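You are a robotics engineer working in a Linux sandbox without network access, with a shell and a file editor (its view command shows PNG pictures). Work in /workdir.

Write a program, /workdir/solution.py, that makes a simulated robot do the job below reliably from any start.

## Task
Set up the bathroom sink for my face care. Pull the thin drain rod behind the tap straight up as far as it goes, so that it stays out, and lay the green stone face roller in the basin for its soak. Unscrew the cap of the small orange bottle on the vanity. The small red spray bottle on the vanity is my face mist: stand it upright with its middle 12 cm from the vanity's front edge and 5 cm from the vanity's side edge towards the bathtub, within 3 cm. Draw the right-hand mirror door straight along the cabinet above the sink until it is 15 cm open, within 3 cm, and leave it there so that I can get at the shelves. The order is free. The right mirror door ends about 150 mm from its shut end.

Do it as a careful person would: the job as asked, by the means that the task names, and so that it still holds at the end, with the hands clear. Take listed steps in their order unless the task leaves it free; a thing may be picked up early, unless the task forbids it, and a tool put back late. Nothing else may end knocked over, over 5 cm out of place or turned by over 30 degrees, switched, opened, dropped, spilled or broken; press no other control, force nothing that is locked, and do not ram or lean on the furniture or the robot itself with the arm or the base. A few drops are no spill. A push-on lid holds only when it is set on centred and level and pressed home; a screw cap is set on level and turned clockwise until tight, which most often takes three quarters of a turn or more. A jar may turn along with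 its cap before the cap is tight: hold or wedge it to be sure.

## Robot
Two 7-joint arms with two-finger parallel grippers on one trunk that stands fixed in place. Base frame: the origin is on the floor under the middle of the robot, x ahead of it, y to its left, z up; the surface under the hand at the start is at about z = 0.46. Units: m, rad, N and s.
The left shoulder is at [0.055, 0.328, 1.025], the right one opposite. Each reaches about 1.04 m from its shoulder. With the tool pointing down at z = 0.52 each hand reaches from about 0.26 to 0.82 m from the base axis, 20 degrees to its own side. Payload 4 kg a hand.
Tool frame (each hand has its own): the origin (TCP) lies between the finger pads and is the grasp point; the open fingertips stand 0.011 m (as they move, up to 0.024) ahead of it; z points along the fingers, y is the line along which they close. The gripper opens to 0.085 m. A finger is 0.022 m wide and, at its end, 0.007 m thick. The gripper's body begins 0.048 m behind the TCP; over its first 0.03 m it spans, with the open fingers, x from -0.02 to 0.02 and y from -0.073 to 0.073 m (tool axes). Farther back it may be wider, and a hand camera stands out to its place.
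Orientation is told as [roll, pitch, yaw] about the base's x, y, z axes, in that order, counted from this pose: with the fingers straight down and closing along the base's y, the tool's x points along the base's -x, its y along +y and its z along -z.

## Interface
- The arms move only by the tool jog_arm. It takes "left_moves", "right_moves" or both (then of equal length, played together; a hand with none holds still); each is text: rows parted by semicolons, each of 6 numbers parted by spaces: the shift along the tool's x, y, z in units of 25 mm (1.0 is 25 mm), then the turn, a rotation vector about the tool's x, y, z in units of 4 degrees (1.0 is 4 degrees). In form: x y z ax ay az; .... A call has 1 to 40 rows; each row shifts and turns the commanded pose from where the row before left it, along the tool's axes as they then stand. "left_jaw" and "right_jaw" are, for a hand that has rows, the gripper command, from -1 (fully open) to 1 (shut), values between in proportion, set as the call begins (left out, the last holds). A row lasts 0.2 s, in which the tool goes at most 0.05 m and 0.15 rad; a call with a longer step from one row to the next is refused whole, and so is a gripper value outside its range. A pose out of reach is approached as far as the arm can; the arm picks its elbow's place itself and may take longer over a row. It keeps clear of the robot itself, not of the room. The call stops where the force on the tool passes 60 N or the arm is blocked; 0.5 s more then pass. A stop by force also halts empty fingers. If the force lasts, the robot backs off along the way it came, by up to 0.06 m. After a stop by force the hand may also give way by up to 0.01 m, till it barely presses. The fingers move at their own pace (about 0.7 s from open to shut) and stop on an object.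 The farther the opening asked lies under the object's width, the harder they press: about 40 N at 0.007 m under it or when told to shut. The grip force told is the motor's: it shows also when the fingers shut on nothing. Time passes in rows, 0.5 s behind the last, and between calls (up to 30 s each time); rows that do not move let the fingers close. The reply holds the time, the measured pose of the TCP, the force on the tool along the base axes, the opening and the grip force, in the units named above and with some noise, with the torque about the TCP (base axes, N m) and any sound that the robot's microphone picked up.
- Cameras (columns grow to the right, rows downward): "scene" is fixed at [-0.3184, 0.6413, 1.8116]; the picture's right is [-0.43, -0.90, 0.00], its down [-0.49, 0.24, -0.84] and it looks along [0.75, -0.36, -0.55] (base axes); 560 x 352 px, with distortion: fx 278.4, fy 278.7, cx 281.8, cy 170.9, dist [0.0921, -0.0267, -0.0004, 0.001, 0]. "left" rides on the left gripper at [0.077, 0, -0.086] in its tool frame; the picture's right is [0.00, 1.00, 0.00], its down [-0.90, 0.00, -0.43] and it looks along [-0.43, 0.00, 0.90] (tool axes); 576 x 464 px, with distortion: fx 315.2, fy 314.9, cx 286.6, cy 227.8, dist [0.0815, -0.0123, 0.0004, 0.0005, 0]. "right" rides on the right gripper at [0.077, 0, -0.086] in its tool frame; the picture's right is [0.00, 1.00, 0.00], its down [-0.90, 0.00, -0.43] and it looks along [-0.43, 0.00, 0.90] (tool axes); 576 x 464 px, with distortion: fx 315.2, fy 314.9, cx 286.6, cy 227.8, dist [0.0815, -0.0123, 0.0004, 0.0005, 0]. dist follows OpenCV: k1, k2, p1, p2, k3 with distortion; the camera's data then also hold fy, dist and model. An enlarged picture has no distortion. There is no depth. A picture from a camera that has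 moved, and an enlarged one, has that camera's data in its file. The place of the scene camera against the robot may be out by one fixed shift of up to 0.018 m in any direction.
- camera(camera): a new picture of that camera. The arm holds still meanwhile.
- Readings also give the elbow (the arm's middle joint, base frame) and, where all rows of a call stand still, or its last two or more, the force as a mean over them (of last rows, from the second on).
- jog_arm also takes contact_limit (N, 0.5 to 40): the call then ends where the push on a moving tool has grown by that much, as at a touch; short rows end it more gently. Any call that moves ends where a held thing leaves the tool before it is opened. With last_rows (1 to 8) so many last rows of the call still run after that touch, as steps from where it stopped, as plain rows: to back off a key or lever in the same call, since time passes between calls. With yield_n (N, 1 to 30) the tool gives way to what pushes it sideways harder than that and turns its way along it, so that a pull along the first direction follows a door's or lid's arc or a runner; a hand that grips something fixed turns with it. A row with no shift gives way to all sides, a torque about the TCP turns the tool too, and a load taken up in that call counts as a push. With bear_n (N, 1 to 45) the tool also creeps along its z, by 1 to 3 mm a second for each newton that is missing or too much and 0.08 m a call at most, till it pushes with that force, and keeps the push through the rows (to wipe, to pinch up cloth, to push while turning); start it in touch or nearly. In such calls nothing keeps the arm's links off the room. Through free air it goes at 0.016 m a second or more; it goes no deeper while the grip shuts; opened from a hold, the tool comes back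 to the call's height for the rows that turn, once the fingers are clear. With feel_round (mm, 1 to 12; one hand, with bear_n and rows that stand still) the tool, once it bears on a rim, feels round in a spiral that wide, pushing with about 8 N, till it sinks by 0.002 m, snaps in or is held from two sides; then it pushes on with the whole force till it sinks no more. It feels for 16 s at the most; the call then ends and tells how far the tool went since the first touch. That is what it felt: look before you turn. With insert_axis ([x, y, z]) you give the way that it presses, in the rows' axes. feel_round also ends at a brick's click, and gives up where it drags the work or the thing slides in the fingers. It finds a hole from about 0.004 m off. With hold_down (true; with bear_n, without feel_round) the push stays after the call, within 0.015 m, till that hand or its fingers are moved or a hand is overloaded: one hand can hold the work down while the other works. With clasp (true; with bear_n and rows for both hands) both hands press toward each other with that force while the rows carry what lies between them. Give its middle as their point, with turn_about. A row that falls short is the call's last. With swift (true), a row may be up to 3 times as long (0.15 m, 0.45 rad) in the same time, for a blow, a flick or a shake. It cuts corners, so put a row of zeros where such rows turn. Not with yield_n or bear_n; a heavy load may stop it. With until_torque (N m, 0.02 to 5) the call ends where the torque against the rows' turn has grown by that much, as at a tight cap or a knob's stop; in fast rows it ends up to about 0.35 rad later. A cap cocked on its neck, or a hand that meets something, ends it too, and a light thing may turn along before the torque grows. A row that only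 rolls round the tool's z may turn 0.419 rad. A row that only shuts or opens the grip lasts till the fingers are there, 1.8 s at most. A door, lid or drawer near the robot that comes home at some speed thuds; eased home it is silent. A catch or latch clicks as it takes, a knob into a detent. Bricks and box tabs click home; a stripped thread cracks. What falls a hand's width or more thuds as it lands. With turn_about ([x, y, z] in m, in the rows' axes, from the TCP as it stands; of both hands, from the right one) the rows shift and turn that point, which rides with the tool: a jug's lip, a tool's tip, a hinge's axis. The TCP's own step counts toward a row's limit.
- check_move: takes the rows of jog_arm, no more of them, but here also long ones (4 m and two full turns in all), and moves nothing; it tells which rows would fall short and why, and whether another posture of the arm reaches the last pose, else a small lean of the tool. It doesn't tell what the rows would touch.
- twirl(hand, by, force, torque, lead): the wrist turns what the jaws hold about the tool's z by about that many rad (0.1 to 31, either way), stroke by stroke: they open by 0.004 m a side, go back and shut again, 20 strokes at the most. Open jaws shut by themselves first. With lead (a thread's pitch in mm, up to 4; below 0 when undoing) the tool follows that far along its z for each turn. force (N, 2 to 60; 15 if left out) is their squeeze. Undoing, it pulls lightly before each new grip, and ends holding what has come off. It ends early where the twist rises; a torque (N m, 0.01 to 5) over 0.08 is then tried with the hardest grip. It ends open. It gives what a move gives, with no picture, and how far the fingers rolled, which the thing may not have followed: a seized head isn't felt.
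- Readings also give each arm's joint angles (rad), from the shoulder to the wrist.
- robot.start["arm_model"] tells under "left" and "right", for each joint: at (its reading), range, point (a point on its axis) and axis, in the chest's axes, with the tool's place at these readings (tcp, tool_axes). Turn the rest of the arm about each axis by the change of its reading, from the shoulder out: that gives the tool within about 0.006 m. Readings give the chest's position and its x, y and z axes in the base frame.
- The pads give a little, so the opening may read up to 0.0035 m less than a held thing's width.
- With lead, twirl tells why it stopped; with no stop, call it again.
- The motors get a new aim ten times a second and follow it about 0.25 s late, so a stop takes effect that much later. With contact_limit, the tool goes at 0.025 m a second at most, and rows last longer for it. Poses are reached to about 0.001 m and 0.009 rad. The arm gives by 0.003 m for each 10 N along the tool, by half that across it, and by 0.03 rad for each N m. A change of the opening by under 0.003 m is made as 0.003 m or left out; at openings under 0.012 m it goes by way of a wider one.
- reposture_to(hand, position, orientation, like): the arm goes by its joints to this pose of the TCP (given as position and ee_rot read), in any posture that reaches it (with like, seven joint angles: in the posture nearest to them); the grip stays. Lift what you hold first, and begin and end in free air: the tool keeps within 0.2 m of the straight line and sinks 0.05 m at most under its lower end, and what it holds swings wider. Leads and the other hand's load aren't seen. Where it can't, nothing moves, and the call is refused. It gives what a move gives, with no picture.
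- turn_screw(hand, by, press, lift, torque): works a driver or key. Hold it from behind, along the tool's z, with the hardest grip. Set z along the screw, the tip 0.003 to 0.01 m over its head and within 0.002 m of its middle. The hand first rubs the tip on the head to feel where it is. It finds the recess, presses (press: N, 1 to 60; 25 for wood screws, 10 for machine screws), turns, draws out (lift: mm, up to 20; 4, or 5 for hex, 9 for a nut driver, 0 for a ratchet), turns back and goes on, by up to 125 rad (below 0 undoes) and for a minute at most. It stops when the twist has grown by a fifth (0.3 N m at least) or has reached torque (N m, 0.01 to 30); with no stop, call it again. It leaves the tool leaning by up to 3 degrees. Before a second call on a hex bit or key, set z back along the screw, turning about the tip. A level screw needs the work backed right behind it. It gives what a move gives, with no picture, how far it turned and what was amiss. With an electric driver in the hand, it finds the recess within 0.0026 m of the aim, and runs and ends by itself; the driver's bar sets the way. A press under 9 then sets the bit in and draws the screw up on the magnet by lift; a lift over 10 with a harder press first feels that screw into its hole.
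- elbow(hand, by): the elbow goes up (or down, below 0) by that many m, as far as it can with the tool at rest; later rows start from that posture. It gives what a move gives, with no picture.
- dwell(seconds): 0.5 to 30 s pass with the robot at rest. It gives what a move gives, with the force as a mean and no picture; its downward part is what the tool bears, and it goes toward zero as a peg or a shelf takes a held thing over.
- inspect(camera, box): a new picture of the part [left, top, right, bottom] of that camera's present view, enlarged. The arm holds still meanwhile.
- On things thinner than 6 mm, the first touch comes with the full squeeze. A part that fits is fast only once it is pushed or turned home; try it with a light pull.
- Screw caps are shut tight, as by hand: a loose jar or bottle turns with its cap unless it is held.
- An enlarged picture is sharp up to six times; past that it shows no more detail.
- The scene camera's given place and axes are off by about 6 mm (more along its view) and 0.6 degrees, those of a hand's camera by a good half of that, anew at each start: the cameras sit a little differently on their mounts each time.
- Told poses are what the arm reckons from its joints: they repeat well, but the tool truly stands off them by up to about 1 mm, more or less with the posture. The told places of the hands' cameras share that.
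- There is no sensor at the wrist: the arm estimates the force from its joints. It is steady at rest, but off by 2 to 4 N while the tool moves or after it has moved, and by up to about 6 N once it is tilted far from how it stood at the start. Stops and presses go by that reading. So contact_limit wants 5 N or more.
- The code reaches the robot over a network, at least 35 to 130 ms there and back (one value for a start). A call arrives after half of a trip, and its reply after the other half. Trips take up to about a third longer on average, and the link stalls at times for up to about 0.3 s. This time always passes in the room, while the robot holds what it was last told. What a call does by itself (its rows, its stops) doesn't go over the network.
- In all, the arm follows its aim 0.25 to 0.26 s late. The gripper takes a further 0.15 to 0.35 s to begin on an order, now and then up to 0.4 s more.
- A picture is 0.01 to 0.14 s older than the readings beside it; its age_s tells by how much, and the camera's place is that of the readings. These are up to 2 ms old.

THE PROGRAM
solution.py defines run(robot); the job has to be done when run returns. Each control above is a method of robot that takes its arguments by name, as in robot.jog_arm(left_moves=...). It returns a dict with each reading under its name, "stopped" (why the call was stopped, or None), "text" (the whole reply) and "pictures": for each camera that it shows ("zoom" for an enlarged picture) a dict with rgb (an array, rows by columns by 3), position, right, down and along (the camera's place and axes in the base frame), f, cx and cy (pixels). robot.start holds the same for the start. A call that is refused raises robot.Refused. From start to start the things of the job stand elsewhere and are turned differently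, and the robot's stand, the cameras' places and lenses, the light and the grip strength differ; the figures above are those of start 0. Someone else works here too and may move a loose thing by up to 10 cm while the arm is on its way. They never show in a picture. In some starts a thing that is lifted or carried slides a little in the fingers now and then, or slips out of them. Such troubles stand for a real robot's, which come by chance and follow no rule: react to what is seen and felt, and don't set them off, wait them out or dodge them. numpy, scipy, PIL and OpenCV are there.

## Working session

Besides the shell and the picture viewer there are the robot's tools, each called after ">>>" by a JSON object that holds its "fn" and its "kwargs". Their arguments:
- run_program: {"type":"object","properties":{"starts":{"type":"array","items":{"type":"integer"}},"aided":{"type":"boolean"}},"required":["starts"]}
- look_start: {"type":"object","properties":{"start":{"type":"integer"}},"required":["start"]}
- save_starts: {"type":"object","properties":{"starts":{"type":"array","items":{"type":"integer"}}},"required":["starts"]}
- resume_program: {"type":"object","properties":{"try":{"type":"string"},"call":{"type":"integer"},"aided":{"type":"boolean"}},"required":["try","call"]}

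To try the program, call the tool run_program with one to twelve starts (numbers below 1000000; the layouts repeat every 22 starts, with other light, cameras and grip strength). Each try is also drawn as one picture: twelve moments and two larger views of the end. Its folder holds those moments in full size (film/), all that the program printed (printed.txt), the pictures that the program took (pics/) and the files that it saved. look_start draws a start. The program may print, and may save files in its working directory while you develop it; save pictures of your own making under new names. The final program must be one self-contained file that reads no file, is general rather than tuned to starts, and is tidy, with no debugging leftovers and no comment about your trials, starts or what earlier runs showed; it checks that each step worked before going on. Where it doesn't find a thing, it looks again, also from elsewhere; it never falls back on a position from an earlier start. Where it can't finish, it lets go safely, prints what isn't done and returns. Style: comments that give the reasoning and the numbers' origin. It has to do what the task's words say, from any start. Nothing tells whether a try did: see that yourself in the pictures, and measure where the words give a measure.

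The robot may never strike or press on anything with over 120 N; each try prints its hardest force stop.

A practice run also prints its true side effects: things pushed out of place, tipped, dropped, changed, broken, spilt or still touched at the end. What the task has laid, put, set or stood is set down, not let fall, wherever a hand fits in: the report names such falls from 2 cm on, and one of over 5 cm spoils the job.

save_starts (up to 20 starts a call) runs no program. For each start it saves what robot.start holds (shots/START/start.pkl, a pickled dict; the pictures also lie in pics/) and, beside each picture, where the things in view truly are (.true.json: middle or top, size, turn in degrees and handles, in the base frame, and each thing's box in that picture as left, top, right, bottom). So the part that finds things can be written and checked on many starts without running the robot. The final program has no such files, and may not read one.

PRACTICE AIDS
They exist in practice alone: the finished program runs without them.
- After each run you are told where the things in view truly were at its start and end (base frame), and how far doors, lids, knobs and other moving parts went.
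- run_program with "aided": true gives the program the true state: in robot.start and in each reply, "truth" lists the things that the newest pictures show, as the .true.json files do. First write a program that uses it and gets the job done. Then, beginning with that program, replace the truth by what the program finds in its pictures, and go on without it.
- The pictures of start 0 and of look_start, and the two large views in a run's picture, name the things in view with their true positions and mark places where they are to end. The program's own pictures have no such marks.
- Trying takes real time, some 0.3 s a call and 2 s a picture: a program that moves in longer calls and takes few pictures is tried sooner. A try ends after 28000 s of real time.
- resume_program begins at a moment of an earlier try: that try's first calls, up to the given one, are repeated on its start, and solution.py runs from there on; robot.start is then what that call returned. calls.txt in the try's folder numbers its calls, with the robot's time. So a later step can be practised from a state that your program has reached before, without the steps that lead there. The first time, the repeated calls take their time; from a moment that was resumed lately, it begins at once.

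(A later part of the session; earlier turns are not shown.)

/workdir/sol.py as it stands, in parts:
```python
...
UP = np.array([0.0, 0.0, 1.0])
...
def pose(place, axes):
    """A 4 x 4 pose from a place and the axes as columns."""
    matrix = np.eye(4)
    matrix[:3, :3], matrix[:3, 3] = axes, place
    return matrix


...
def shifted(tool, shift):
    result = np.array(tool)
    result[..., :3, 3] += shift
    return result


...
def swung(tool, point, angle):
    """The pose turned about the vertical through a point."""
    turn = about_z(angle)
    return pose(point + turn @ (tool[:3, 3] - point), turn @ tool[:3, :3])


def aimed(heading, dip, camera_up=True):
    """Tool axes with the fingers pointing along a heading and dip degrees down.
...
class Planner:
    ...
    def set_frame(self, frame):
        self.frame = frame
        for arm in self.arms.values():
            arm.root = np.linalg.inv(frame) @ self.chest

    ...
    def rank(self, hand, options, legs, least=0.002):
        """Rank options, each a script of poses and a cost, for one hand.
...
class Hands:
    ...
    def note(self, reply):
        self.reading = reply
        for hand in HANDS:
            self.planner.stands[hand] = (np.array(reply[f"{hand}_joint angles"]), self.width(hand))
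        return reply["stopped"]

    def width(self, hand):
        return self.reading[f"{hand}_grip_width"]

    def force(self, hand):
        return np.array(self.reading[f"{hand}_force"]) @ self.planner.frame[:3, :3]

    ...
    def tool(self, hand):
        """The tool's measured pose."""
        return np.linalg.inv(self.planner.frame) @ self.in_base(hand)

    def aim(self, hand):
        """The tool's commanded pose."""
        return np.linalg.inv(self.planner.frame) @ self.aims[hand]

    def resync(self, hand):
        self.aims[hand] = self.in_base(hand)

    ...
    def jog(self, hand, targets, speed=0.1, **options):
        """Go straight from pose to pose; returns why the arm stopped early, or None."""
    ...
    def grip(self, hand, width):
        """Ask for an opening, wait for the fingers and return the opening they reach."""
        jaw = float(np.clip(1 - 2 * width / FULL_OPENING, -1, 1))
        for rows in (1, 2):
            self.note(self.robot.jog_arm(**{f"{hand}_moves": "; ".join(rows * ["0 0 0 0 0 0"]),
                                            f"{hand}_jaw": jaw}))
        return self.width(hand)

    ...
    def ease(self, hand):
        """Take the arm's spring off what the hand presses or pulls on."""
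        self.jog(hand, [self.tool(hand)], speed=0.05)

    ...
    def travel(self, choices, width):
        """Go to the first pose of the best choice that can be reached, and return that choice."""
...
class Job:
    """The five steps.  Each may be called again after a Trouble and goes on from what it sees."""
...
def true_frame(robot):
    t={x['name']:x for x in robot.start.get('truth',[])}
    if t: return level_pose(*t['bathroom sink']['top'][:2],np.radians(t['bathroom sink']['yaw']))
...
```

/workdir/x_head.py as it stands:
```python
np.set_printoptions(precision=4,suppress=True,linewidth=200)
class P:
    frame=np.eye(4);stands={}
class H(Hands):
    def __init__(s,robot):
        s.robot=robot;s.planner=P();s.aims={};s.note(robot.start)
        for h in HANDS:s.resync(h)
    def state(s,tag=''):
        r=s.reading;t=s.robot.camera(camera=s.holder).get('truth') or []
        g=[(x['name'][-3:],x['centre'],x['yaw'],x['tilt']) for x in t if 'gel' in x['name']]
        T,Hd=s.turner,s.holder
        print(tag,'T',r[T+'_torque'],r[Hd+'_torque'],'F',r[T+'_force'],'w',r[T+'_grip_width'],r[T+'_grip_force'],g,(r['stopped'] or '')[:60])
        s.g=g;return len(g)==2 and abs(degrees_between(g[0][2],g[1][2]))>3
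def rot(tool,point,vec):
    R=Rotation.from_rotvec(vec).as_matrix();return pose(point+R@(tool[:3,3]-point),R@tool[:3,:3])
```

>>> {"fn": "resume_program", "kwargs": {"try": "015_start14", "call": 230, "aided": true}}

```text
start 14: the program ran to its end; ended at 372 s after 27 calls; force stops 0; side effects: travel shower gel is still touched; travel shower gel/cap is still touched; picture: runs/021_start14/film.png
truly, at the start (base frame, m): jade face roller middle [0.145, -0.641, 0.838], turned 4.0 degrees; bathroom sink top [0.408, -0.646, 0.706], turned -45.0 degrees; right mirror door middle [0.478, -0.805, 1.505], slid to 0.0 (shut 0.0, open 0.27); travel shower gel middle [0.199, -0.796, 0.869], turned -31.0 degrees; face mist bottle middle [0.644, -0.482, 0.87], turned -115.0 degrees; vanity far corner top [0.513, -0.364, 0.829], turned -45.0 degrees; hand soap pump middle [0.631, -0.557, 0.997], slid to -0.0 (shut 0.0, open 0.014); face mist spray button middle [0.644, -0.482, 0.919], slid to -0.0 (shut 0.0, open 0.005); body lotion pump middle [0.717, -0.553, 1.047], slid to -0.0 (shut 0.0, open 0.014); hand soap bottle middle [0.641, -0.556, 0.899], turned -85.0 degrees
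truly, at the end (base frame, m): jade face roller middle [0.452, -0.631, 0.722], turned -122.0 degrees; bathroom sink top [0.408, -0.646, 0.706], turned -45.0 degrees; right mirror door middle [0.583, -0.699, 1.505], slid to 0.1493 (shut 0.0, open 0.27); travel shower gel middle [0.134, -0.639, 0.87], turned -31.0 degrees; face mist bottle middle [0.644, -0.482, 0.87], turned -115.0 degrees; vanity far corner top [0.513, -0.364, 0.829], turned -45.0 degrees; travel shower gel cap middle [0.134, -0.639, 0.907], turned -31.0 degrees; curling iron switch middle [0.182, -0.948, 0.866], slid to 0.0 (shut 0.0, open 0.012); sink stopper middle [0.421, -0.658, 0.705], slid to 0.006 (shut 0.0, open 0.006); curling iron cord middle [0.242, -0.942, 0.719]; water spray bottle middle [0.353, -0.928, 0.917], turned -120.0 degrees; curling iron middle [0.225, -0.992, 0.843], turned -45.0 degrees; beard wash pump middle [0.43, -0.889, 0.997], slid to -0.0 (shut 0.0, open 0.014); cold sink handle middle [0.493, -0.799, 0.888], turned to 0.0 degrees (shut 0.0, open 70.0); beard wash bottle middle [0.433, -0.896, 0.899], turned -155.0 degrees; hair dryer cord middle [0.149, -1.038, 0.927]
truly, parts that move: right mirror door slides from 0 (shut) to 270 (open) mm: 0 at the start, 0 to 149.3 on the way, 149.3 at the end; hand soap pump slides from 0 (shut) to 14 (open) mm: -0 at the start, -0 to -0 on the way, -0 at the end; face mist spray button slides from 0 (shut) to 5 (open) mm: -0 at the start, -0 to -0 on the way, -0 at the end; body lotion pump slides from 0 (shut) to 14 (open) mm: -0 at the start, -0 to -0 on the way, -0 at the end; sink stopper slides from 0 (shut) to 6 (open) mm: 6 at the start, 6 to 6 on the way, 6 at the end; beard wash pump slides from 0 (shut) to 14 (open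) mm: -0 at the start, -0 to -0 on the way, -0 at the end; cold sink handle turns from 0 (shut) to 70 (open) degrees: 0 at the start, 0 to 0 on the way, 0 at the end; curling iron switch slides from 0 (shut) to 12 (open) mm: 0 at the start, 0 to 0 on the way, 0 at the end
[-0.8 -0.2  1. ]
1 dz 0.0001 [-0.6  1.   6.2] 0.022
2 dz 0.0001 [-0.3  1.9 11.3] 0.022
3 dz 0.0001 [-0.2  3.  16.6] 0.022
4 dz -0.0004 [-0.2  3.5 20.2] 0.022
5 dz -0.0010 [ 0.3  3.5 22.9] 0.022
6 dz -0.0012 [ 0.5  4.5 29.1] 0.022
7 dz -0.0014 [ 0.8  5.4 32.3] 0.022
8 dz -0.0017 [ 1.5  6.3 38.1] 0.022
above T [-0.03, -0.17, -0.07] [-0.2, 0.22, 0.18] F [0.2, 0.7, 1.0] w 0.0118 0.2 [('gel', [0.134, -0.638, 0.87], -32.0, 0), ('cap', [0.134, -0.638, 0.907], -32.0, 0)] 
touch T [0.11, -0.4, -0.05] [-0.21, 0.23, 0.18] F [-1.9, -0.3, 1.1] w 0.0118 0.0 [('gel', [0.134, -0.638, 0.87], -32.0, 0), ('cap', [0.134, -0.638, 0.907], -32.0, 0)] stopped in row 4 (right hand): the force on the tool changed
bear T [0.34, -0.5, -0.06] [-0.16, 0.24, 0.2] F [0.2, 7.8, 43.3] w 0.0125 1.6 [('gel', [0.134, -0.639, 0.87], -32.0, 0), ('cap', [0.134, -0.639, 0.907], -32.0, 0)] 
turned T [0.71, -0.35, -0.44] [-0.19, 0.37, 0.44] F [2.1, 3.3, 44.8] w 0.0076 2.0 [('gel', [0.134, -0.639, 0.869], -31.0, 0), ('cap', [0.134, -0.639, 0.907], -31.0, 0)] 
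turned T [0.49, -0.22, -0.19] [-0.16, 0.22, 0.4] F [8.0, 3.8, 41.8] w 0.0084 2.7 [('gel', [0.134, -0.639, 0.87], -31.0, 0), ('cap', [0.134, -0.639, 0.907], -31.0, 1)]
```

```bash
cd /workdir
cat > x_run.py <<'E'
def run(robot):
    h=H(robot);h.turner,h.holder='left','right';T='left'
    g0=h.aim(T)
    for f in (16,20,23,26,29,32,35,40):
        h.grip(T,0.035);h.jog(T,[g0])
        r=robot.twirl(hand=T,by=-1.5,force=f);h.note(r);h.resync(T)
        if h.state(f'{f} rolled {r.get("fingers rolled")} {r.get("strokes")}'):return
E
cat sol.py x_head.py x_run.py > solution.py
```

```text
(no output)
```

>>> {"fn": "resume_program", "kwargs": {"try": "015_start11", "call": 157, "aided": true}}

```text
start 11: the program ran to its end; ended at 328 s after 10 calls; force stops 0; side effects: travel shower gel is still touched; picture: runs/022_start11/film.png
truly, at the start (base frame, m): pop-up drain rod middle [0.846, 0.445, 0.879], slid to -0.0 (shut 0.0, open 0.02); jade face roller middle [0.48, 0.237, 0.838], turned 90.0 degrees; bathroom sink top [0.645, 0.432, 0.706], turned 0.0 degrees; right mirror door middle [0.807, 0.369, 1.505], slid to 0.0 (shut 0.0, open 0.27); travel shower gel middle [0.613, 0.14, 0.869], turned 175.0 degrees; face mist bottle middle [0.696, 0.715, 0.87], turned -70.0 degrees; vanity far corner top [0.52, 0.705, 0.829], turned 0.0 degrees; travel shower gel cap middle [0.613, 0.14, 0.907], turned 175.0 degrees; air freshener can middle [0.726, -0.268, 1.305], turned -89.0 degrees; mousse can middle [0.727, -0.201, 1.3], turned -101.0 degrees; body lotion bottle middle [0.747, -0.441, 1.293], turned -80.0 degrees; hair dryer middle [0.738, -0.386, 1.005], turned -90.0 degrees; foot balm tube middle [0.724, -0.539, 1.282], turned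 -77.0 degrees; fuchsia lipstick cap middle [0.735, -0.1, 1.02], turned 0.0 degrees
truly, at the end (base frame, m): pop-up drain rod middle [0.846, 0.445, 0.899], slid to 0.02 (shut 0.0, open 0.02); jade face roller middle [0.626, 0.429, 0.718], turned 91.0 degrees; bathroom sink top [0.645, 0.432, 0.706], turned 0.0 degrees; right mirror door middle [0.807, 0.517, 1.505], slid to 0.1481 (shut 0.0, open 0.27); travel shower gel middle [0.503, 0.197, 0.87], turned 172.0 degrees; face mist bottle middle [0.526, 0.702, 0.87], turned -71.0 degrees; vanity far corner top [0.52, 0.705, 0.829], turned 0.0 degrees; travel shower gel cap middle [0.503, 0.197, 0.907], turned -175.0 degrees; curling iron middle [0.761, 0.058, 0.843], turned 0.0 degrees; curling iron cord middle [0.737, 0.105, 0.719]; water spray bottle middle [0.806, 0.194, 0.917], turned -75.0 degrees; hair dryer cord middle [0.739, -0.028, 0.927]; curling iron clamp middle [0.808, 0.058, 0.861], turned to -0.0 degrees (shut 0.0, open 20.0); sink stopper middle [0.663, 0.432, 0.705], slid to 0.006 (shut 0.0, open 0.006); beard wash pump middle [0.833, 0.275, 0.997], slid to -0.0 (shut 0.0, open 0.014); beard wash bottle middle [0.84, 0.273, 0.899], turned -110.0 degrees
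truly, parts that move: pop-up drain rod slides from 0 (shut) to 20 (open) mm: -0 at the start, -0 to 20 on the way, 20 at the end; right mirror door slides from 0 (shut) to 270 (open) mm: 0 at the start, 0 to 148.1 on the way, 148.1 at the end; curling iron clamp turns from 0 (shut) to 20 (open) degrees: -0 at the start, -0 to -0 on the way, -0 at the end; sink stopper slides from 0 (shut) to 6 (open) mm: 6 at the start, 6 to 6 on the way, 6 at the end; beard wash pump slides from 0 (shut) to 14 (open) mm: -0 at the start, -0 to -0 on the way, -0 at the end; cold sink handle turns from 0 (shut) to 70 (open) degrees: 0 at the start, 0 to 0 on the way, 0 at the end
16 rolled -0.367 4 T [-0.18, -0.22, 0.04] [-0.07, 0.42, 0.74] F [-0.8, 1.4, 1.0] w 0.0333 0.0 [('gel', [0.503, 0.197, 0.87], 172.0, 0), ('cap', [0.503, 0.197, 0.907], 173.0, 0)] it turns too hard, or the strokes slip, at about 0.41 N m
20 rolled -0.524 3 T [-0.27, -0.14, 0.01] [0.26, 0.2, 0.46] F [0.4, 1.8, 0.6] w 0.0333 0.2 [('gel', [0.503, 0.197, 0.87], 172.0, 0), ('cap', [0.503, 0.197, 0.907], -175.0, 0)] it turns too hard, or the strokes slip, at about 0.41 N m
```

```bash
cd /workdir && cat > x_run.py <<'E'
def run(robot):
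    h=H(robot);h.turner,h.holder='right','left';T='right'
    g0=h.aim(T)
    for f,tq in ((20,None),(40,None),(40,0.3),(40,0.4),(40,0.5),(40,0.6),(10,None),(60,None)):
        h.grip(T,0.035);h.jog(T,[g0])
        r=robot.twirl(hand=T,by=-1.5,force=f,**({'torque':tq} if tq else {}));h.note(r);h.resync(T)
        print(f,tq,r.get("fingers rolled"),r.get("strokes"),r['stopped'],r['clock'])
        if h.state():return
E
cat sol.py x_head.py x_run.py > solution.py
```

```text
(no output)
```

>>> {"fn": "resume_program", "kwargs": {"try": "015_start14", "call": 230, "aided": true}}

```text
start 14: the program ran to its end; ended at 496 s after 40 calls; force stops 0; side effects: travel shower gel is still touched; picture: runs/023_start14/film.png
truly, at the start (base frame, m): jade face roller middle [0.145, -0.641, 0.838], turned 4.0 degrees; bathroom sink top [0.408, -0.646, 0.706], turned -45.0 degrees; right mirror door middle [0.478, -0.805, 1.505], slid to 0.0 (shut 0.0, open 0.27); travel shower gel middle [0.199, -0.796, 0.869], turned -31.0 degrees; face mist bottle middle [0.644, -0.482, 0.87], turned -115.0 degrees; vanity far corner top [0.513, -0.364, 0.829], turned -45.0 degrees; hand soap pump middle [0.631, -0.557, 0.997], slid to -0.0 (shut 0.0, open 0.014); face mist spray button middle [0.644, -0.482, 0.919], slid to -0.0 (shut 0.0, open 0.005); body lotion pump middle [0.717, -0.553, 1.047], slid to -0.0 (shut 0.0, open 0.014); hand soap bottle middle [0.641, -0.556, 0.899], turned -85.0 degrees
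truly, at the end (base frame, m): jade face roller middle [0.452, -0.631, 0.722], turned -122.0 degrees; bathroom sink top [0.408, -0.646, 0.706], turned -45.0 degrees; right mirror door middle [0.583, -0.699, 1.505], slid to 0.1493 (shut 0.0, open 0.27); travel shower gel middle [0.135, -0.638, 0.87], turned -37.0 degrees; face mist bottle middle [0.644, -0.482, 0.87], turned -115.0 degrees; vanity far corner top [0.513, -0.364, 0.829], turned -45.0 degrees; travel shower gel cap middle [0.135, -0.638, 0.907], turned -37.0 degrees; sink stopper middle [0.421, -0.658, 0.705], slid to 0.006 (shut 0.0, open 0.006); curling iron cord middle [0.242, -0.942, 0.719]; water spray bottle middle [0.353, -0.928, 0.917], turned -120.0 degrees; curling iron middle [0.225, -0.992, 0.843], turned -45.0 degrees; beard wash pump middle [0.43, -0.889, 0.997], slid to -0.0 (shut 0.0, open 0.014); cold sink handle middle [0.493, -0.799, 0.888], turned to 0.0 degrees (shut 0.0, open 70.0); beard wash bottle middle [0.433, -0.896, 0.899], turned -155.0 degrees; hair dryer cord middle [0.149, -1.038, 0.927]
truly, parts that move: right mirror door slides from 0 (shut) to 270 (open) mm: 0 at the start, 0 to 149.3 on the way, 149.3 at the end; hand soap pump slides from 0 (shut) to 14 (open) mm: -0 at the start, -0 to -0 on the way, -0 at the end; face mist spray button slides from 0 (shut) to 5 (open) mm: -0 at the start, -0 to -0 on the way, -0 at the end; body lotion pump slides from 0 (shut) to 14 (open) mm: -0 at the start, -0 to -0 on the way, -0 at the end; sink stopper slides from 0 (shut) to 6 (open) mm: 6 at the start, 6 to 6 on the way, 6 at the end; beard wash pump slides from 0 (shut) to 14 (open) mm: -0 at the start, -0 to -0 on the way, -0 at the end; cold sink handle turns from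 0 (shut) to 70 (open) degrees: 0 at the start, 0 to 0 on the way, 0 at the end
20 None -1.501 4 None 375.6
 T [-0.09, -0.16, -0.14] [0.11, 0.14, 0.02] F [-0.7, 0.6, 0.2] w 0.0334 0.1 [('gel', [0.135, -0.638, 0.87], -34.0, 0), ('cap', [0.135, -0.638, 0.907], -34.0, 0)] 
40 None -0.157 2 it turns too hard, or the strokes slip, at about 0.24 N m 391.7
 T [0.17, -0.18, 0.03] [0.21, 0.23, 0.05] F [-0.9, -0.1, 1.2] w 0.035 0.1 [('gel', [0.135, -0.638, 0.87], -36.0, 0), ('cap', [0.135, -0.638, 0.907], -36.0, 0)] it turns too hard, or the strokes slip, at about 0.24 N m
40 0.3 -1.501 2 None 403.9
 T [-0.05, -0.3, -0.12] [0.0, 0.15, 0.12] F [-0.7, 0.4, 0.3] w 0.0346 0.0 [('gel', [0.135, -0.638, 0.87], -36.0, 0), ('cap', [0.135, -0.638, 0.907], -36.0, 0)] 
40 0.4 -1.501 2 None 418.1
 T [-0.05, -0.06, -0.03] [-0.18, 0.09, 0.21] F [0.0, 0.2, 1.7] w 0.0346 0.0 [('gel', [0.135, -0.638, 0.87], -36.0, 0), ('cap', [0.135, -0.638, 0.907], -36.0, 0)] 
40 0.5 -1.501 2 None 431.8
 T [0.16, -0.17, -0.01] [-0.02, 0.28, -0.08] F [-1.3, -0.4, 0.7] w 0.0346 0.1 [('gel', [0.134, -0.638, 0.87], -36.0, 0), ('cap', [0.134, -0.638, 0.907], -36.0, 0)] 
40 0.6 -1.501 2 None 445.0
 T [0.14, -0.09, 0.04] [-0.18, 0.26, -0.07] F [-0.9, 0.5, -0.5] w 0.0346 0.1 [('gel', [0.135, -0.638, 0.87], -36.0, 0), ('cap', [0.135, -0.638, 0.907], -36.0, 0)] 
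10 None -1.501 4 None 477.8
 T [0.23, -0.11, -0.06] [-0.26, 0.14, 0.25] F [0.0, -0.6, 1.3] w 0.0346 0.0 [('gel', [0.135, -0.638, 0.87], -37.0, 0), ('cap', [0.135, -0.638, 0.907], -36.0, 0)] 
60 None -0.314 2 it turns too hard, or the strokes slip, at about 0.24 N m 495.7
 T [0.31, -0.25, -0.12] [-0.11, 0.08, 0.35] F [-1.5, -0.6, 0.4] w 0.0346 0.1 [('gel', [0.135, -0.638, 0.87], -37.0, 0), ('cap', [0.135, -0.638, 0.907], -37.0, 0)] it turns too hard, or the strokes slip, at about 0.24 N m
```

```bash
cd /workdir && cat > x_run.py <<'E'
def run(robot):
    h=H(robot);h.turner,h.holder='right','left';T='right'
    g0=h.aim(T);c=np.array([0.1343,-0.6395,0.907]);
    for up in (0.005,0.009):
      h.grip(T,0.035);g=shifted(g0,up*UP);h.jog(T,[g]);h.grip(T,0.0);print('up',up,h.force(T))
      for k in range(1,5):
        h.jog(T,[shifted(g,-0.004*k*UP)],speed=0.02);print(k,'dz %.4f'%(h.tool(T)[2,3]-g[2,3]),h.force(T),h.width(T))
      if up<0.006: h.ease(T)
    g=h.aim(T)
    for k in range(1,7):
        h.jog(T,[swung(g,g[:3,3],0.1*k)])
        if h.state('%d z %.4f'%(k,h.tool(T)[2,3]-g0[2,3])) and k>3:return
E
cat sol.py x_head.py x_run.py > solution.py
```

```text
(no output)
```

>>> {"fn": "resume_program", "kwargs": {"try": "015_start14", "call": 230, "aided": true}}

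```text
start 14: the program ran to its end; ended at 365 s after 27 calls; force stops 0; side effects: travel shower gel is still touched; travel shower gel/cap is still touched; picture: runs/024_start14/film.png
truly, at the start (base frame, m): jade face roller middle [0.145, -0.641, 0.838], turned 4.0 degrees; bathroom sink top [0.408, -0.646, 0.706], turned -45.0 degrees; right mirror door middle [0.478, -0.805, 1.505], slid to 0.0 (shut 0.0, open 0.27); travel shower gel middle [0.199, -0.796, 0.869], turned -31.0 degrees; face mist bottle middle [0.644, -0.482, 0.87], turned -115.0 degrees; vanity far corner top [0.513, -0.364, 0.829], turned -45.0 degrees; hand soap pump middle [0.631, -0.557, 0.997], slid to -0.0 (shut 0.0, open 0.014); face mist spray button middle [0.644, -0.482, 0.919], slid to -0.0 (shut 0.0, open 0.005); body lotion pump middle [0.717, -0.553, 1.047], slid to -0.0 (shut 0.0, open 0.014); hand soap bottle middle [0.641, -0.556, 0.899], turned -85.0 degrees
truly, at the end (base frame, m): jade face roller middle [0.452, -0.631, 0.722], turned -122.0 degrees; bathroom sink top [0.408, -0.646, 0.706], turned -45.0 degrees; right mirror door middle [0.583, -0.699, 1.505], slid to 0.1493 (shut 0.0, open 0.27); travel shower gel middle [0.134, -0.639, 0.87], turned -31.0 degrees; face mist bottle middle [0.644, -0.482, 0.87], turned -115.0 degrees; vanity far corner top [0.513, -0.364, 0.829], turned -45.0 degrees; travel shower gel cap middle [0.134, -0.639, 0.907], turned -19.0 degrees; sink stopper middle [0.421, -0.658, 0.705], slid to 0.006 (shut 0.0, open 0.006); curling iron cord middle [0.242, -0.942, 0.719]; water spray bottle middle [0.353, -0.928, 0.917], turned -120.0 degrees; curling iron middle [0.225, -0.992, 0.843], turned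 -45.0 degrees; beard wash pump middle [0.43, -0.889, 0.997], slid to -0.0 (shut 0.0, open 0.014); cold sink handle middle [0.493, -0.799, 0.888], turned to 0.0 degrees (shut 0.0, open 70.0); beard wash bottle middle [0.433, -0.896, 0.899], turned -155.0 degrees; hair dryer cord middle [0.149, -1.038, 0.927]; curling iron clamp middle [0.259, -1.025, 0.861], turned to -0.0 degrees (shut 0.0, open 20.0)
truly, parts that move: right mirror door slides from 0 (shut) to 270 (open) mm: 0 at the start, 0 to 149.3 on the way, 149.3 at the end; hand soap pump slides from 0 (shut) to 14 (open) mm: -0 at the start, -0 to -0 on the way, -0 at the end; face mist spray button slides from 0 (shut) to 5 (open) mm: -0 at the start, -0 to -0 on the way, -0 at the end; body lotion pump slides from 0 (shut) to 14 (open) mm: -0 at the start, -0 to -0 on the way, -0 at the end; sink stopper slides from 0 (shut) to 6 (open) mm: 6 at the start, 6 to 6 on the way, 6 at the end; beard wash pump slides from 0 (shut) to 14 (open) mm: -0 at the start, -0 to -0 on the way, -0 at the end; cold sink handle turns from 0 (shut) to 70 (open) degrees: 0 at the start, 0 to 0 on the way, 0 at the end; curling iron clamp turns from 0 (shut) to 20 (open) degrees: -0 at the start, -0 to -0 on the way, -0 at the end
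up 0.005 [-0.7 -0.2  1. ]
1 dz 0.0004 [ 0.   2.  11.6] 0.0228
2 dz 0.0004 [ 0.4  3.8 22.1] 0.0228
3 dz -0.0057 [ 1.3  1.3 16.9] 0.0228
4 dz -0.0088 [-0.8  0.8 18. ] 0.0228
up 0.009 [0.3 0.  0.9]
1 dz 0.0001 [ 0.7  1.6 11.2] 0.022
2 dz -0.0006 [-0.2  3.1 20.1] 0.022
3 dz -0.0015 [-0.2  4.9 27.9] 0.022
4 dz -0.0018 [-0.6  6.4 38.5] 0.022
1 z 0.0070 T [0.22, -0.01, -0.2] [-0.15, 0.01, 0.36] F [0.9, 6.2, 35.5] w 0.0213 22.7 [('gel', [0.134, -0.639, 0.87], -31.0, 0), ('cap', [0.134, -0.639, 0.907], -31.0, 0)] 
2 z 0.0072 T [0.33, -0.43, -0.45] [-0.22, 0.24, 0.4] F [0.8, 3.9, 36.5] w 0.0217 22.5 [('gel', [0.134, -0.639, 0.869], -31.0, 0), ('cap', [0.134, -0.639, 0.907], -29.0, 0)] 
3 z 0.0072 T [0.48, 0.01, -0.41] [-0.14, 0.08, 0.57] F [3.2, 4.5, 37.7] w 0.0217 22.7 [('gel', [0.134, -0.639, 0.87], -31.0, 0), ('cap', [0.134, -0.639, 0.907], -24.0, 0)] 
4 z 0.0073 T [0.36, -0.23, -0.46] [-0.06, 0.13, 0.52] F [1.8, 4.4, 37.2] w 0.0217 23.0 [('gel', [0.134, -0.639, 0.87], -31.0, 0), ('cap', [0.134, -0.639, 0.907], -19.0, 0)]
```

```bash
cd /workdir
cat > x_run.py <<'E'
def run(robot):
    h=H(robot);h.turner,h.holder='right','left';T='right'
    g0=h.aim(T)
    for up in (0.014,0.013,0.012,0.011,0.010,0.009,0.008,0.007,0.006):
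      h.grip(T,0.035);g=shifted(g0,up*UP);h.jog(T,[shifted(g,0.003*UP),g]);z=h.tool(T)[2,3];w=h.grip(T,0.0);out=''
      if w>0.015:
        h.note(robot.jog_arm(right_moves="; ".join(12*["0 0 0 0 0 0"]),bear_n=42));h.resync(T)
        out='z %.4f w %.4f F %s'%(h.tool(T)[2,3],h.width(T),h.force(T))
        h.ease(T);h.grip(T,0.035);h.resync(T)
      print('up',up,'z %.4f'%z,'w',w,out)
    h.state()
E
cat sol.py x_head.py x_run.py > solution.py
```

```text
(no output)
```

>>> {"fn": "resume_program", "kwargs": {"try": "015_start14", "call": 230, "aided": true}}

```text
start 14: the program ran to its end; ended at 427 s after 66 calls; force stops 0; side effects: travel shower gel is still touched; picture: runs/025_start14/film.png
truly, at the start (base frame, m): jade face roller middle [0.145, -0.641, 0.838], turned 4.0 degrees; bathroom sink top [0.408, -0.646, 0.706], turned -45.0 degrees; right mirror door middle [0.478, -0.805, 1.505], slid to 0.0 (shut 0.0, open 0.27); travel shower gel middle [0.199, -0.796, 0.869], turned -31.0 degrees; face mist bottle middle [0.644, -0.482, 0.87], turned -115.0 degrees; vanity far corner top [0.513, -0.364, 0.829], turned -45.0 degrees; hand soap pump middle [0.631, -0.557, 0.997], slid to -0.0 (shut 0.0, open 0.014); face mist spray button middle [0.644, -0.482, 0.919], slid to -0.0 (shut 0.0, open 0.005); body lotion pump middle [0.717, -0.553, 1.047], slid to -0.0 (shut 0.0, open 0.014); hand soap bottle middle [0.641, -0.556, 0.899], turned -85.0 degrees
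truly, at the end (base frame, m): jade face roller middle [0.452, -0.631, 0.722], turned -122.0 degrees; bathroom sink top [0.408, -0.646, 0.706], turned -45.0 degrees; right mirror door middle [0.583, -0.699, 1.505], slid to 0.1493 (shut 0.0, open 0.27); travel shower gel middle [0.134, -0.639, 0.87], turned -37.0 degrees; face mist bottle middle [0.644, -0.482, 0.87], turned -115.0 degrees; vanity far corner top [0.513, -0.364, 0.829], turned -45.0 degrees; travel shower gel cap middle [0.134, -0.639, 0.908], turned -37.0 degrees; sink stopper middle [0.421, -0.658, 0.705], slid to 0.006 (shut 0.0, open 0.006); curling iron cord middle [0.242, -0.942, 0.719]; water spray bottle middle [0.353, -0.928, 0.917], turned -120.0 degrees; curling iron middle [0.225, -0.992, 0.843], turned -45.0 degrees; cold sink handle middle [0.493, -0.799, 0.888], turned to 0.0 degrees (shut 0.0, open 70.0); beard wash bottle middle [0.433, -0.896, 0.899], turned -155.0 degrees; hair dryer cord middle [0.149, -1.038, 0.927]; beard wash pump middle [0.43, -0.889, 0.997], slid to -0.0 (shut 0.0, open 0.014); curling iron clamp middle [0.259, -1.025, 0.861], turned to -0.0 degrees (shut 0.0, open 20.0)
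truly, parts that move: right mirror door slides from 0 (shut) to 270 (open) mm: 0 at the start, 0 to 149.3 on the way, 149.3 at the end; hand soap pump slides from 0 (shut) to 14 (open) mm: -0 at the start, -0 to -0 on the way, -0 at the end; face mist spray button slides from 0 (shut) to 5 (open) mm: -0 at the start, -0 to -0 on the way, -0 at the end; body lotion pump slides from 0 (shut) to 14 (open) mm: -0 at the start, -0 to -0 on the way, -0 at the end; sink stopper slides from 0 (shut) to 6 (open) mm: 6 at the start, 6 to 6 on the way, 6 at the end; beard wash pump slides from 0 (shut) to 14 (open) mm: -0 at the start, -0 to -0 on the way, -0 at the end; cold sink handle turns from 0 (shut) to 70 (open) degrees: 0 at the start, 0 to 0 on the way, 0 at the end; curling iron clamp turns from 0 (shut) to 20 (open) degrees: -0 at the start, -0 to -0 on the way, -0 at the end
up 0.014 z 0.9404 w 0.0 
up 0.013 z 0.9394 w 0.0 
up 0.012 z 0.9385 w 0.0 
up 0.011 z 0.9368 w 0.0 
up 0.01 z 0.9360 w 0.022 z 0.9327 w 0.0220 F [ 1.4  7.2 41.2]
up 0.009 z 0.9206 w 0.0228 z 0.9228 w 0.0228 F [ 1.6  6.1 43.8]
up 0.008 z 0.9179 w 0.0312 z 0.9042 w 0.0304 F [ 0.3  3.  42.1]
up 0.007 z 0.9170 w 0.0304 z 0.9045 w 0.0304 F [ 0.7  2.1 42.9]
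up 0.006 z 0.9170 w 0.0304 z 0.9042 w 0.0304 F [-1.6  4.3 42.4]
 T [0.11, -0.22, -0.13] [-0.14, 0.19, 0.11] F [-0.5, -0.6, 0.5] w 0.0357 0.0 [('gel', [0.134, -0.639, 0.87], -37.0, 0), ('cap', [0.134, -0.639, 0.908], -37.0, 0)]
```

```bash
cd /workdir && cat > x_run.py <<'E'
def run(robot):
    h=H(robot);h.turner,h.holder='right','left';T='right'
    g0=h.aim(T)
    def rel():
        t=robot.camera(camera=h.holder).get('truth') or []
        g=[x['yaw'] for x in t if 'gel' in x['name']]
        return g
    for up in (0.0105,0.0098,0.009,0.0082,0.0075,0.0065):
      h.grip(T,0.032);g=shifted(g0,up*UP);h.jog(T,[shifted(g,0.004*UP)]);h.resync(T);h.jog(T,[g]);z=h.tool(T)[2,3];w=h.grip(T,0.0)
      print('up',up,'z %.4f'%z,'-> %.4f'%h.tool(T)[2,3],'w',w,h.force(T),rel())
      if w>0.015:
        p=shifted(g,-0.016*UP)
        for tag,a in (('press',0),('turn',0.4),('back',-0.1)):
            h.jog(T,[swung(p,p[:3,3],a)],speed=0.02)
            print('   ',tag,'z %.4f w %.4f F %s'%(h.tool(T)[2,3],h.width(T),h.force(T)),h.reading[T+'_torque'][2],rel())
        h.ease(T)
E
cat sol.py x_head.py x_run.py > solution.py
```

```text
(no output)
```

>>> {"fn": "resume_program", "kwargs": {"try": "015_start14", "call": 230, "aided": true}}

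```text
start 14: the program ran to its end; ended at 403 s after 70 calls; force stops 0; side effects: travel shower gel is still touched; travel shower gel/cap is still touched; picture: runs/026_start14/film.png
truly, at the start (base frame, m): jade face roller middle [0.145, -0.641, 0.838], turned 4.0 degrees; bathroom sink top [0.408, -0.646, 0.706], turned -45.0 degrees; right mirror door middle [0.478, -0.805, 1.505], slid to 0.0 (shut 0.0, open 0.27); travel shower gel middle [0.199, -0.796, 0.869], turned -31.0 degrees; face mist bottle middle [0.644, -0.482, 0.87], turned -115.0 degrees; vanity far corner top [0.513, -0.364, 0.829], turned -45.0 degrees; hand soap pump middle [0.631, -0.557, 0.997], slid to -0.0 (shut 0.0, open 0.014); face mist spray button middle [0.644, -0.482, 0.919], slid to -0.0 (shut 0.0, open 0.005); body lotion pump middle [0.717, -0.553, 1.047], slid to -0.0 (shut 0.0, open 0.014); hand soap bottle middle [0.641, -0.556, 0.899], turned -85.0 degrees
truly, at the end (base frame, m): jade face roller middle [0.452, -0.631, 0.722], turned -122.0 degrees; bathroom sink top [0.408, -0.646, 0.706], turned -45.0 degrees; right mirror door middle [0.583, -0.699, 1.505], slid to 0.1493 (shut 0.0, open 0.27); travel shower gel middle [0.134, -0.64, 0.87], turned -38.0 degrees; face mist bottle middle [0.644, -0.482, 0.87], turned -115.0 degrees; vanity far corner top [0.513, -0.364, 0.829], turned -45.0 degrees; travel shower gel cap middle [0.134, -0.64, 0.907], turned -39.0 degrees; curling iron switch middle [0.182, -0.948, 0.866], slid to 0.0 (shut 0.0, open 0.012); sink stopper middle [0.421, -0.658, 0.705], slid to 0.006 (shut 0.0, open 0.006); curling iron cord middle [0.242, -0.942, 0.719]; water spray bottle middle [0.353, -0.928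, 0.917], turned -120.0 degrees; curling iron middle [0.225, -0.992, 0.843], turned -45.0 degrees; beard wash pump middle [0.43, -0.889, 0.997], slid to -0.0 (shut 0.0, open 0.014); cold sink handle middle [0.493, -0.799, 0.888], turned to 0.0 degrees (shut 0.0, open 70.0); beard wash bottle middle [0.433, -0.896, 0.899], turned -155.0 degrees; hair dryer cord middle [0.149, -1.038, 0.927]
truly, parts that move: right mirror door slides from 0 (shut) to 270 (open) mm: 0 at the start, 0 to 149.3 on the way, 149.3 at the end; hand soap pump slides from 0 (shut) to 14 (open) mm: -0 at the start, -0 to -0 on the way, -0 at the end; face mist spray button slides from 0 (shut) to 5 (open) mm: -0 at the start, -0 to -0 on the way, -0 at the end; body lotion pump slides from 0 (shut) to 14 (open) mm: -0 at the start, -0 to -0 on the way, -0 at the end; sink stopper slides from 0 (shut) to 6 (open) mm: 6 at the start, 6 to 6 on the way, 6 at the end; beard wash pump slides from 0 (shut) to 14 (open) mm: -0 at the start, -0 to -0 on the way, -0 at the end; cold sink handle turns from 0 (shut) to 70 (open) degrees: 0 at the start, 0 to 0 on the way, 0 at the end; hot sink handle turns from 0 (shut) to 70 (open) degrees: 0 at the start, 0 to 0 on the way, 0 at the end
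up 0.0105 z 0.9368 -> 0.9387 w 0.0 [-3.1  1.3  6.4] [-31.0, -31.0]
up 0.0098 z 0.9368 -> 0.9387 w 0.0 [-1.7  1.3  5.3] [-32.0, -32.0]
up 0.009 z 0.9355 -> 0.9356 w 0.022 [-0.2 -0.1  0.5] [-32.0, -32.0]
    press z 0.9338 w 0.0220 F [ 0.4  7.7 39.7] 0.09 [-32.0, -32.0]
    turn z 0.9335 w 0.0217 F [ 4.   3.7 38.7] -0.25 [-31.0, -19.0]
    back z 0.9336 w 0.0217 F [ 0.6  3.  35.4] 0.58 [-38.0, -39.0]
up 0.0082 z 0.9341 -> 0.9344 w 0.0213 [ 0.5 -0.1  0.9] [-38.0, -38.0]
    press z 0.9340 w 0.0213 F [ 2.8  8.2 43.6] 0.01 [-37.0, -37.0]
    turn z 0.9339 w 0.0217 F [ 0.2  7.2 43.9] -0.44 [-37.0, -19.0]
    back z 0.9336 w 0.0217 F [-1.1  4.2 39.1] 0.5 [-38.0, -39.0]
up 0.0075 z 0.9335 -> 0.9340 w 0.0213 [-1.3 -1.1  2.3] [-38.0, -38.0]
    press z 0.9339 w 0.0213 F [-0.2  6.2 43.2] -0.1 [-38.0, -38.0]
    turn z 0.9338 w 0.0217 F [-0.1  7.4 43.2] -0.2 [-37.0, -17.0]
    back z 0.9335 w 0.0217 F [-1.6  4.5 43. ] 0.46 [-38.0, -39.0]
up 0.0065 z 0.9332 -> 0.9342 w 0.0213 [-0.5  0.3  3.3] [-38.0, -38.0]
    press z 0.9340 w 0.0213 F [ 2.2  8.6 45.8] -0.12 [-38.0, -38.0]
    turn z 0.9339 w 0.0217 F [ 0.6  8.4 46.3] -0.29 [-37.0, -18.0]
    back z 0.9334 w 0.0217 F [ 1.4  7.5 44.9] 0.35 [-38.0, -39.0]
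```

```bash
cd /workdir
cat > x_run.py <<'E'
def run(robot):
    J=Job(robot);J.planner.set_frame(true_frame(robot));J.near='left';h=J.hands;T='left'
    ax=aimed(90,90)
    P=lambda x,y,z:pose([x,y,z],ax)
    opts=[([pose([-0.2,-0.1,0.97],aimed(hd,90)),pose([-0.2,-0.1,0.87],aimed(hd,90)),pose([-0.1,-0.1,0.9],aimed(hd,90)),pose([-0.03,0,0.76],aimed(hd,90)),pose([-0.12,0,0.85],aimed(hd,90))],0) for hd in (90,-90)]
    c=h.travel(J.planner.rank(T,opts,4*[(0.01,('vanity',))]),0.01);ax=c.script[0][:3,:3];print(ax)
    def touch(x,y,z0,depth):
        h.jog(T,[P(x,y,max(z0,h.tool(T)[2,3])),P(x,y,z0)]);f0=h.force(T)[2]
        s=h.jog(T,[P(x,y,z0-depth)],speed=0.015,contact_limit=7)
        z=h.tool(T)[:3,3];print((x,y),'w',h.width(T),z,'F',h.force(T),f0,bool(s))
        h.jog(T,[shifted(h.aim(T),0.012*UP)]);h.resync(T)
    for w in (0.04,0.023,0.012,0.0):
        h.grip(T,w);h.jog(T,[P(-0.205,-0.1,0.88)])
        touch(-0.205,-0.1,0.862,0.025)
        g=P(-0.205,-0.1,0.845);h.jog(T,[g],speed=0.02);print('   pressed',h.tool(T)[2,3],h.force(T));h.jog(T,[P(-0.205,-0.1,0.88)])
    for x in (-0.175,-0.16,-0.145,-0.13,-0.115,-0.1,-0.08,-0.06,-0.04,-0.02):
        touch(x,0.0,h.tool(T)[2,3],0.09)
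    for y in (-0.04,-0.07,-0.1,-0.13,-0.155,-0.175,-0.19):
        h.jog(T,[shifted(h.aim(T),0.04*UP)]);touch(-0.033,y,h.tool(T)[2,3],0.09)
    h.jog(T,[shifted(h.aim(T),0.08*UP)])
E
cat sol.py x_head.py x_run.py > solution.py
```

```text
(no output)
```

>>> {"fn": "run_program", "kwargs": {"starts": [11], "aided": true}}

```text
start 11: the program ran to its end; ended at 148 s after 95 calls; force stops 0; side effects: faucet rod was not taken as far as it goes; picture: runs/027_start11/film.png
truly, at the start (base frame, m): pop-up drain rod middle [0.846, 0.445, 0.879], slid to -0.0 (shut 0.0, open 0.02); jade face roller middle [0.48, 0.237, 0.838], turned 90.0 degrees; bathroom sink top [0.645, 0.432, 0.706], turned 0.0 degrees; right mirror door middle [0.807, 0.369, 1.505], slid to 0.0 (shut 0.0, open 0.27); travel shower gel middle [0.613, 0.14, 0.869], turned 175.0 degrees; face mist bottle middle [0.696, 0.715, 0.87], turned -70.0 degrees; vanity far corner top [0.52, 0.705, 0.829], turned 0.0 degrees; travel shower gel cap middle [0.613, 0.14, 0.907], turned 175.0 degrees; air freshener can middle [0.726, -0.268, 1.305], turned -89.0 degrees; mousse can middle [0.727, -0.201, 1.3], turned -101.0 degrees; body lotion bottle middle [0.747, -0.441, 1.293], turned -80.0 degrees; hair dryer middle [0.738, -0.386, 1.005], turned -90.0 degrees; foot balm tube middle [0.724, -0.539, 1.282], turned -77.0 degrees; fuchsia lipstick cap middle [0.735, -0.1, 1.02], turned 0.0 degrees
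truly, at the end (base frame, m): pop-up drain rod middle [0.846, 0.445, 0.879], slid to -0.0 (shut 0.0, open 0.02); jade face roller middle [0.48, 0.237, 0.838], turned 90.0 degrees; bathroom sink top [0.645, 0.432, 0.706], turned 0.0 degrees; right mirror door middle [0.807, 0.369, 1.505], slid to 0.0 (shut 0.0, open 0.27); face mist bottle middle [0.696, 0.715, 0.87], turned -70.0 degrees; vanity far corner top [0.52, 0.705, 0.829], turned 0.0 degrees; water spray trigger middle [0.773, 0.185, 0.96], turned to -0.0 degrees (shut 0.0, open 22.0); water spray bottle middle [0.806, 0.194, 0.917], turned -75.0 degrees; curling iron switch middle [0.699, 0.058, 0.866], slid to 0.0 (shut 0.0, open 0.012); beard wash bottle middle [0.84, 0.273, 0.899], turned -110.0 degrees; beard wash pump middle [0.833, 0.275, 0.997], slid to -0.0 (shut 0.0, open 0.014); cold sink handle middle [0.813, 0.384, 0.888], turned to 0.0 degrees (shut 0.0, open 70.0); curling iron middle [0.761, 0.058, 0.843], turned 0.0 degrees; curling iron clamp middle [0.808, 0.058, 0.861], turned to -0.0 degrees (shut 0.0, open 20.0); curling iron cord middle [0.737, 0.105, 0.719]; sink stopper middle [0.663, 0.432, 0.711], slid to 0.0 (shut 0.0, open 0.006)
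truly, parts that move: pop-up drain rod slides from 0 (shut) to 20 (open) mm: -0 at the start, -0 to -0 on the way, -0 at the end; right mirror door slides from 0 (shut) to 270 (open) mm: 0 at the start, 0 to 0 on the way, 0 at the end; water spray trigger turns from 0 (shut) to 22 (open) degrees: -0 at the start, -0 to -0 on the way, -0 at the end; sink stopper slides from 0 (shut) to 6 (open) mm: 0 at the start, 0 to 0 on the way, 0 at the end; cold sink handle turns from 0 (shut) to 70 (open) degrees: 0 at the start, 0 to 0 on the way, 0 at the end; beard wash pump slides from 0 (shut) to 14 (open) mm: -0 at the start, -0 to -0 on the way, -0 at the end; curling iron switch slides from 0 (shut) to 12 (open) mm: 0 at the start, 0 to 0 on the way, 0 at the end; hot sink handle turns from 0 (shut) to 70 (open) degrees: 0 at the start, 0 to 0 on the way, 0 at the end
[[ 0.  1.  0.]
 [ 1. -0.  0.]
 [ 0.  0. -1.]]
(-0.205, -0.1) w 0.04 [-0.2044 -0.1002  0.8523] F [-1.6  0.7  0.2] 0.2 True
   pressed 0.8522 [-2.6  0.6 17.8]
(-0.205, -0.1) w 0.0232 [-0.2038 -0.0999  0.854 ] F [-0.7  2.1  1.9] 1.0 True
   pressed 0.8538 [-3.8  3.6 21.3]
(-0.205, -0.1) w 0.012 [-0.2051 -0.0993  0.8542] F [-1.1  1.2  0.7] 0.3 True
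   pressed 0.8542 [-4.4  1.7 25.7]
(-0.205, -0.1) w 0.0 [-0.2049 -0.1007  0.8539] F [ 0.  -0.2  0.8] -1.2 True
   pressed 0.8537 [-5.4  2.3 22.5]
(-0.175, 0.0) w 0.0 [-0.1757  0.0007  0.854 ] F [0.5 1.5 3.5] 0.2 True
(-0.16, 0.0) w 0.0 [-0.1593  0.0009  0.8535] F [0.2 1.4 1.6] -0.2 True
(-0.145, 0.0) w 0.0 [-0.1421 -0.0005  0.82  ] F [2.1 0.  2.5] 0.3 True
(-0.13, 0.0) w 0.0 [-0.1277 -0.0009  0.7989] F [0.9 0.7 1.3] 0.5 True
(-0.115, 0.0) w 0.0 [-0.1131  0.0001  0.7808] F [ 3.1  0.7 -0.3] -0.1 True
(-0.1, 0.0) w 0.0 [-0.0978  0.      0.758 ] F [ 1.7 -0.1  3.1] 0.4 True
(-0.08, 0.0) w 0.0 [-0.0787  0.0004  0.7467] F [-2.2  2.4  0.4] 2.0 True
(-0.06, 0.0) w 0.0 [-0.0584  0.0002  0.7397] F [-0.6 -0.2  1. ] 0.0 True
(-0.04, 0.0) w 0.0 [-0.0394  0.0002  0.7329] F [1.  0.5 0.1] 0.2 True
(-0.02, 0.0) w 0.0 [-0.02    0.0002  0.7315] F [-0.9  2.7  1.4] 0.8 True
(-0.033, -0.04) w 0.0 [-0.0318 -0.0398  0.7347] F [0.6 0.3 0.6] 0.3 True
(-0.033, -0.07) w 0.0 [-0.0324 -0.0698  0.7407] F [-0.8  2.   1.5] -1.4 True
(-0.033, -0.1) w 0.0 [-0.0321 -0.0999  0.7472] F [-1.1  1.1  0.5] -0.2 True
(-0.033, -0.13) w 0.0 [-0.0314 -0.1292  0.7637] F [0.4 1.8 0.7] 0.0 True
(-0.033, -0.155) w 0.0 [-0.0317 -0.1543  0.7848] F [-0.1  2.2  2.1] -1.1 True
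(-0.033, -0.175) w 0.0 [-0.0329 -0.1736  0.8068] F [1.2 4.6 0.4] 0.8 True
(-0.033, -0.19) w 0.0 [-0.0327 -0.1877  0.8304] F [1.  2.9 0. ] 0.5 True
```

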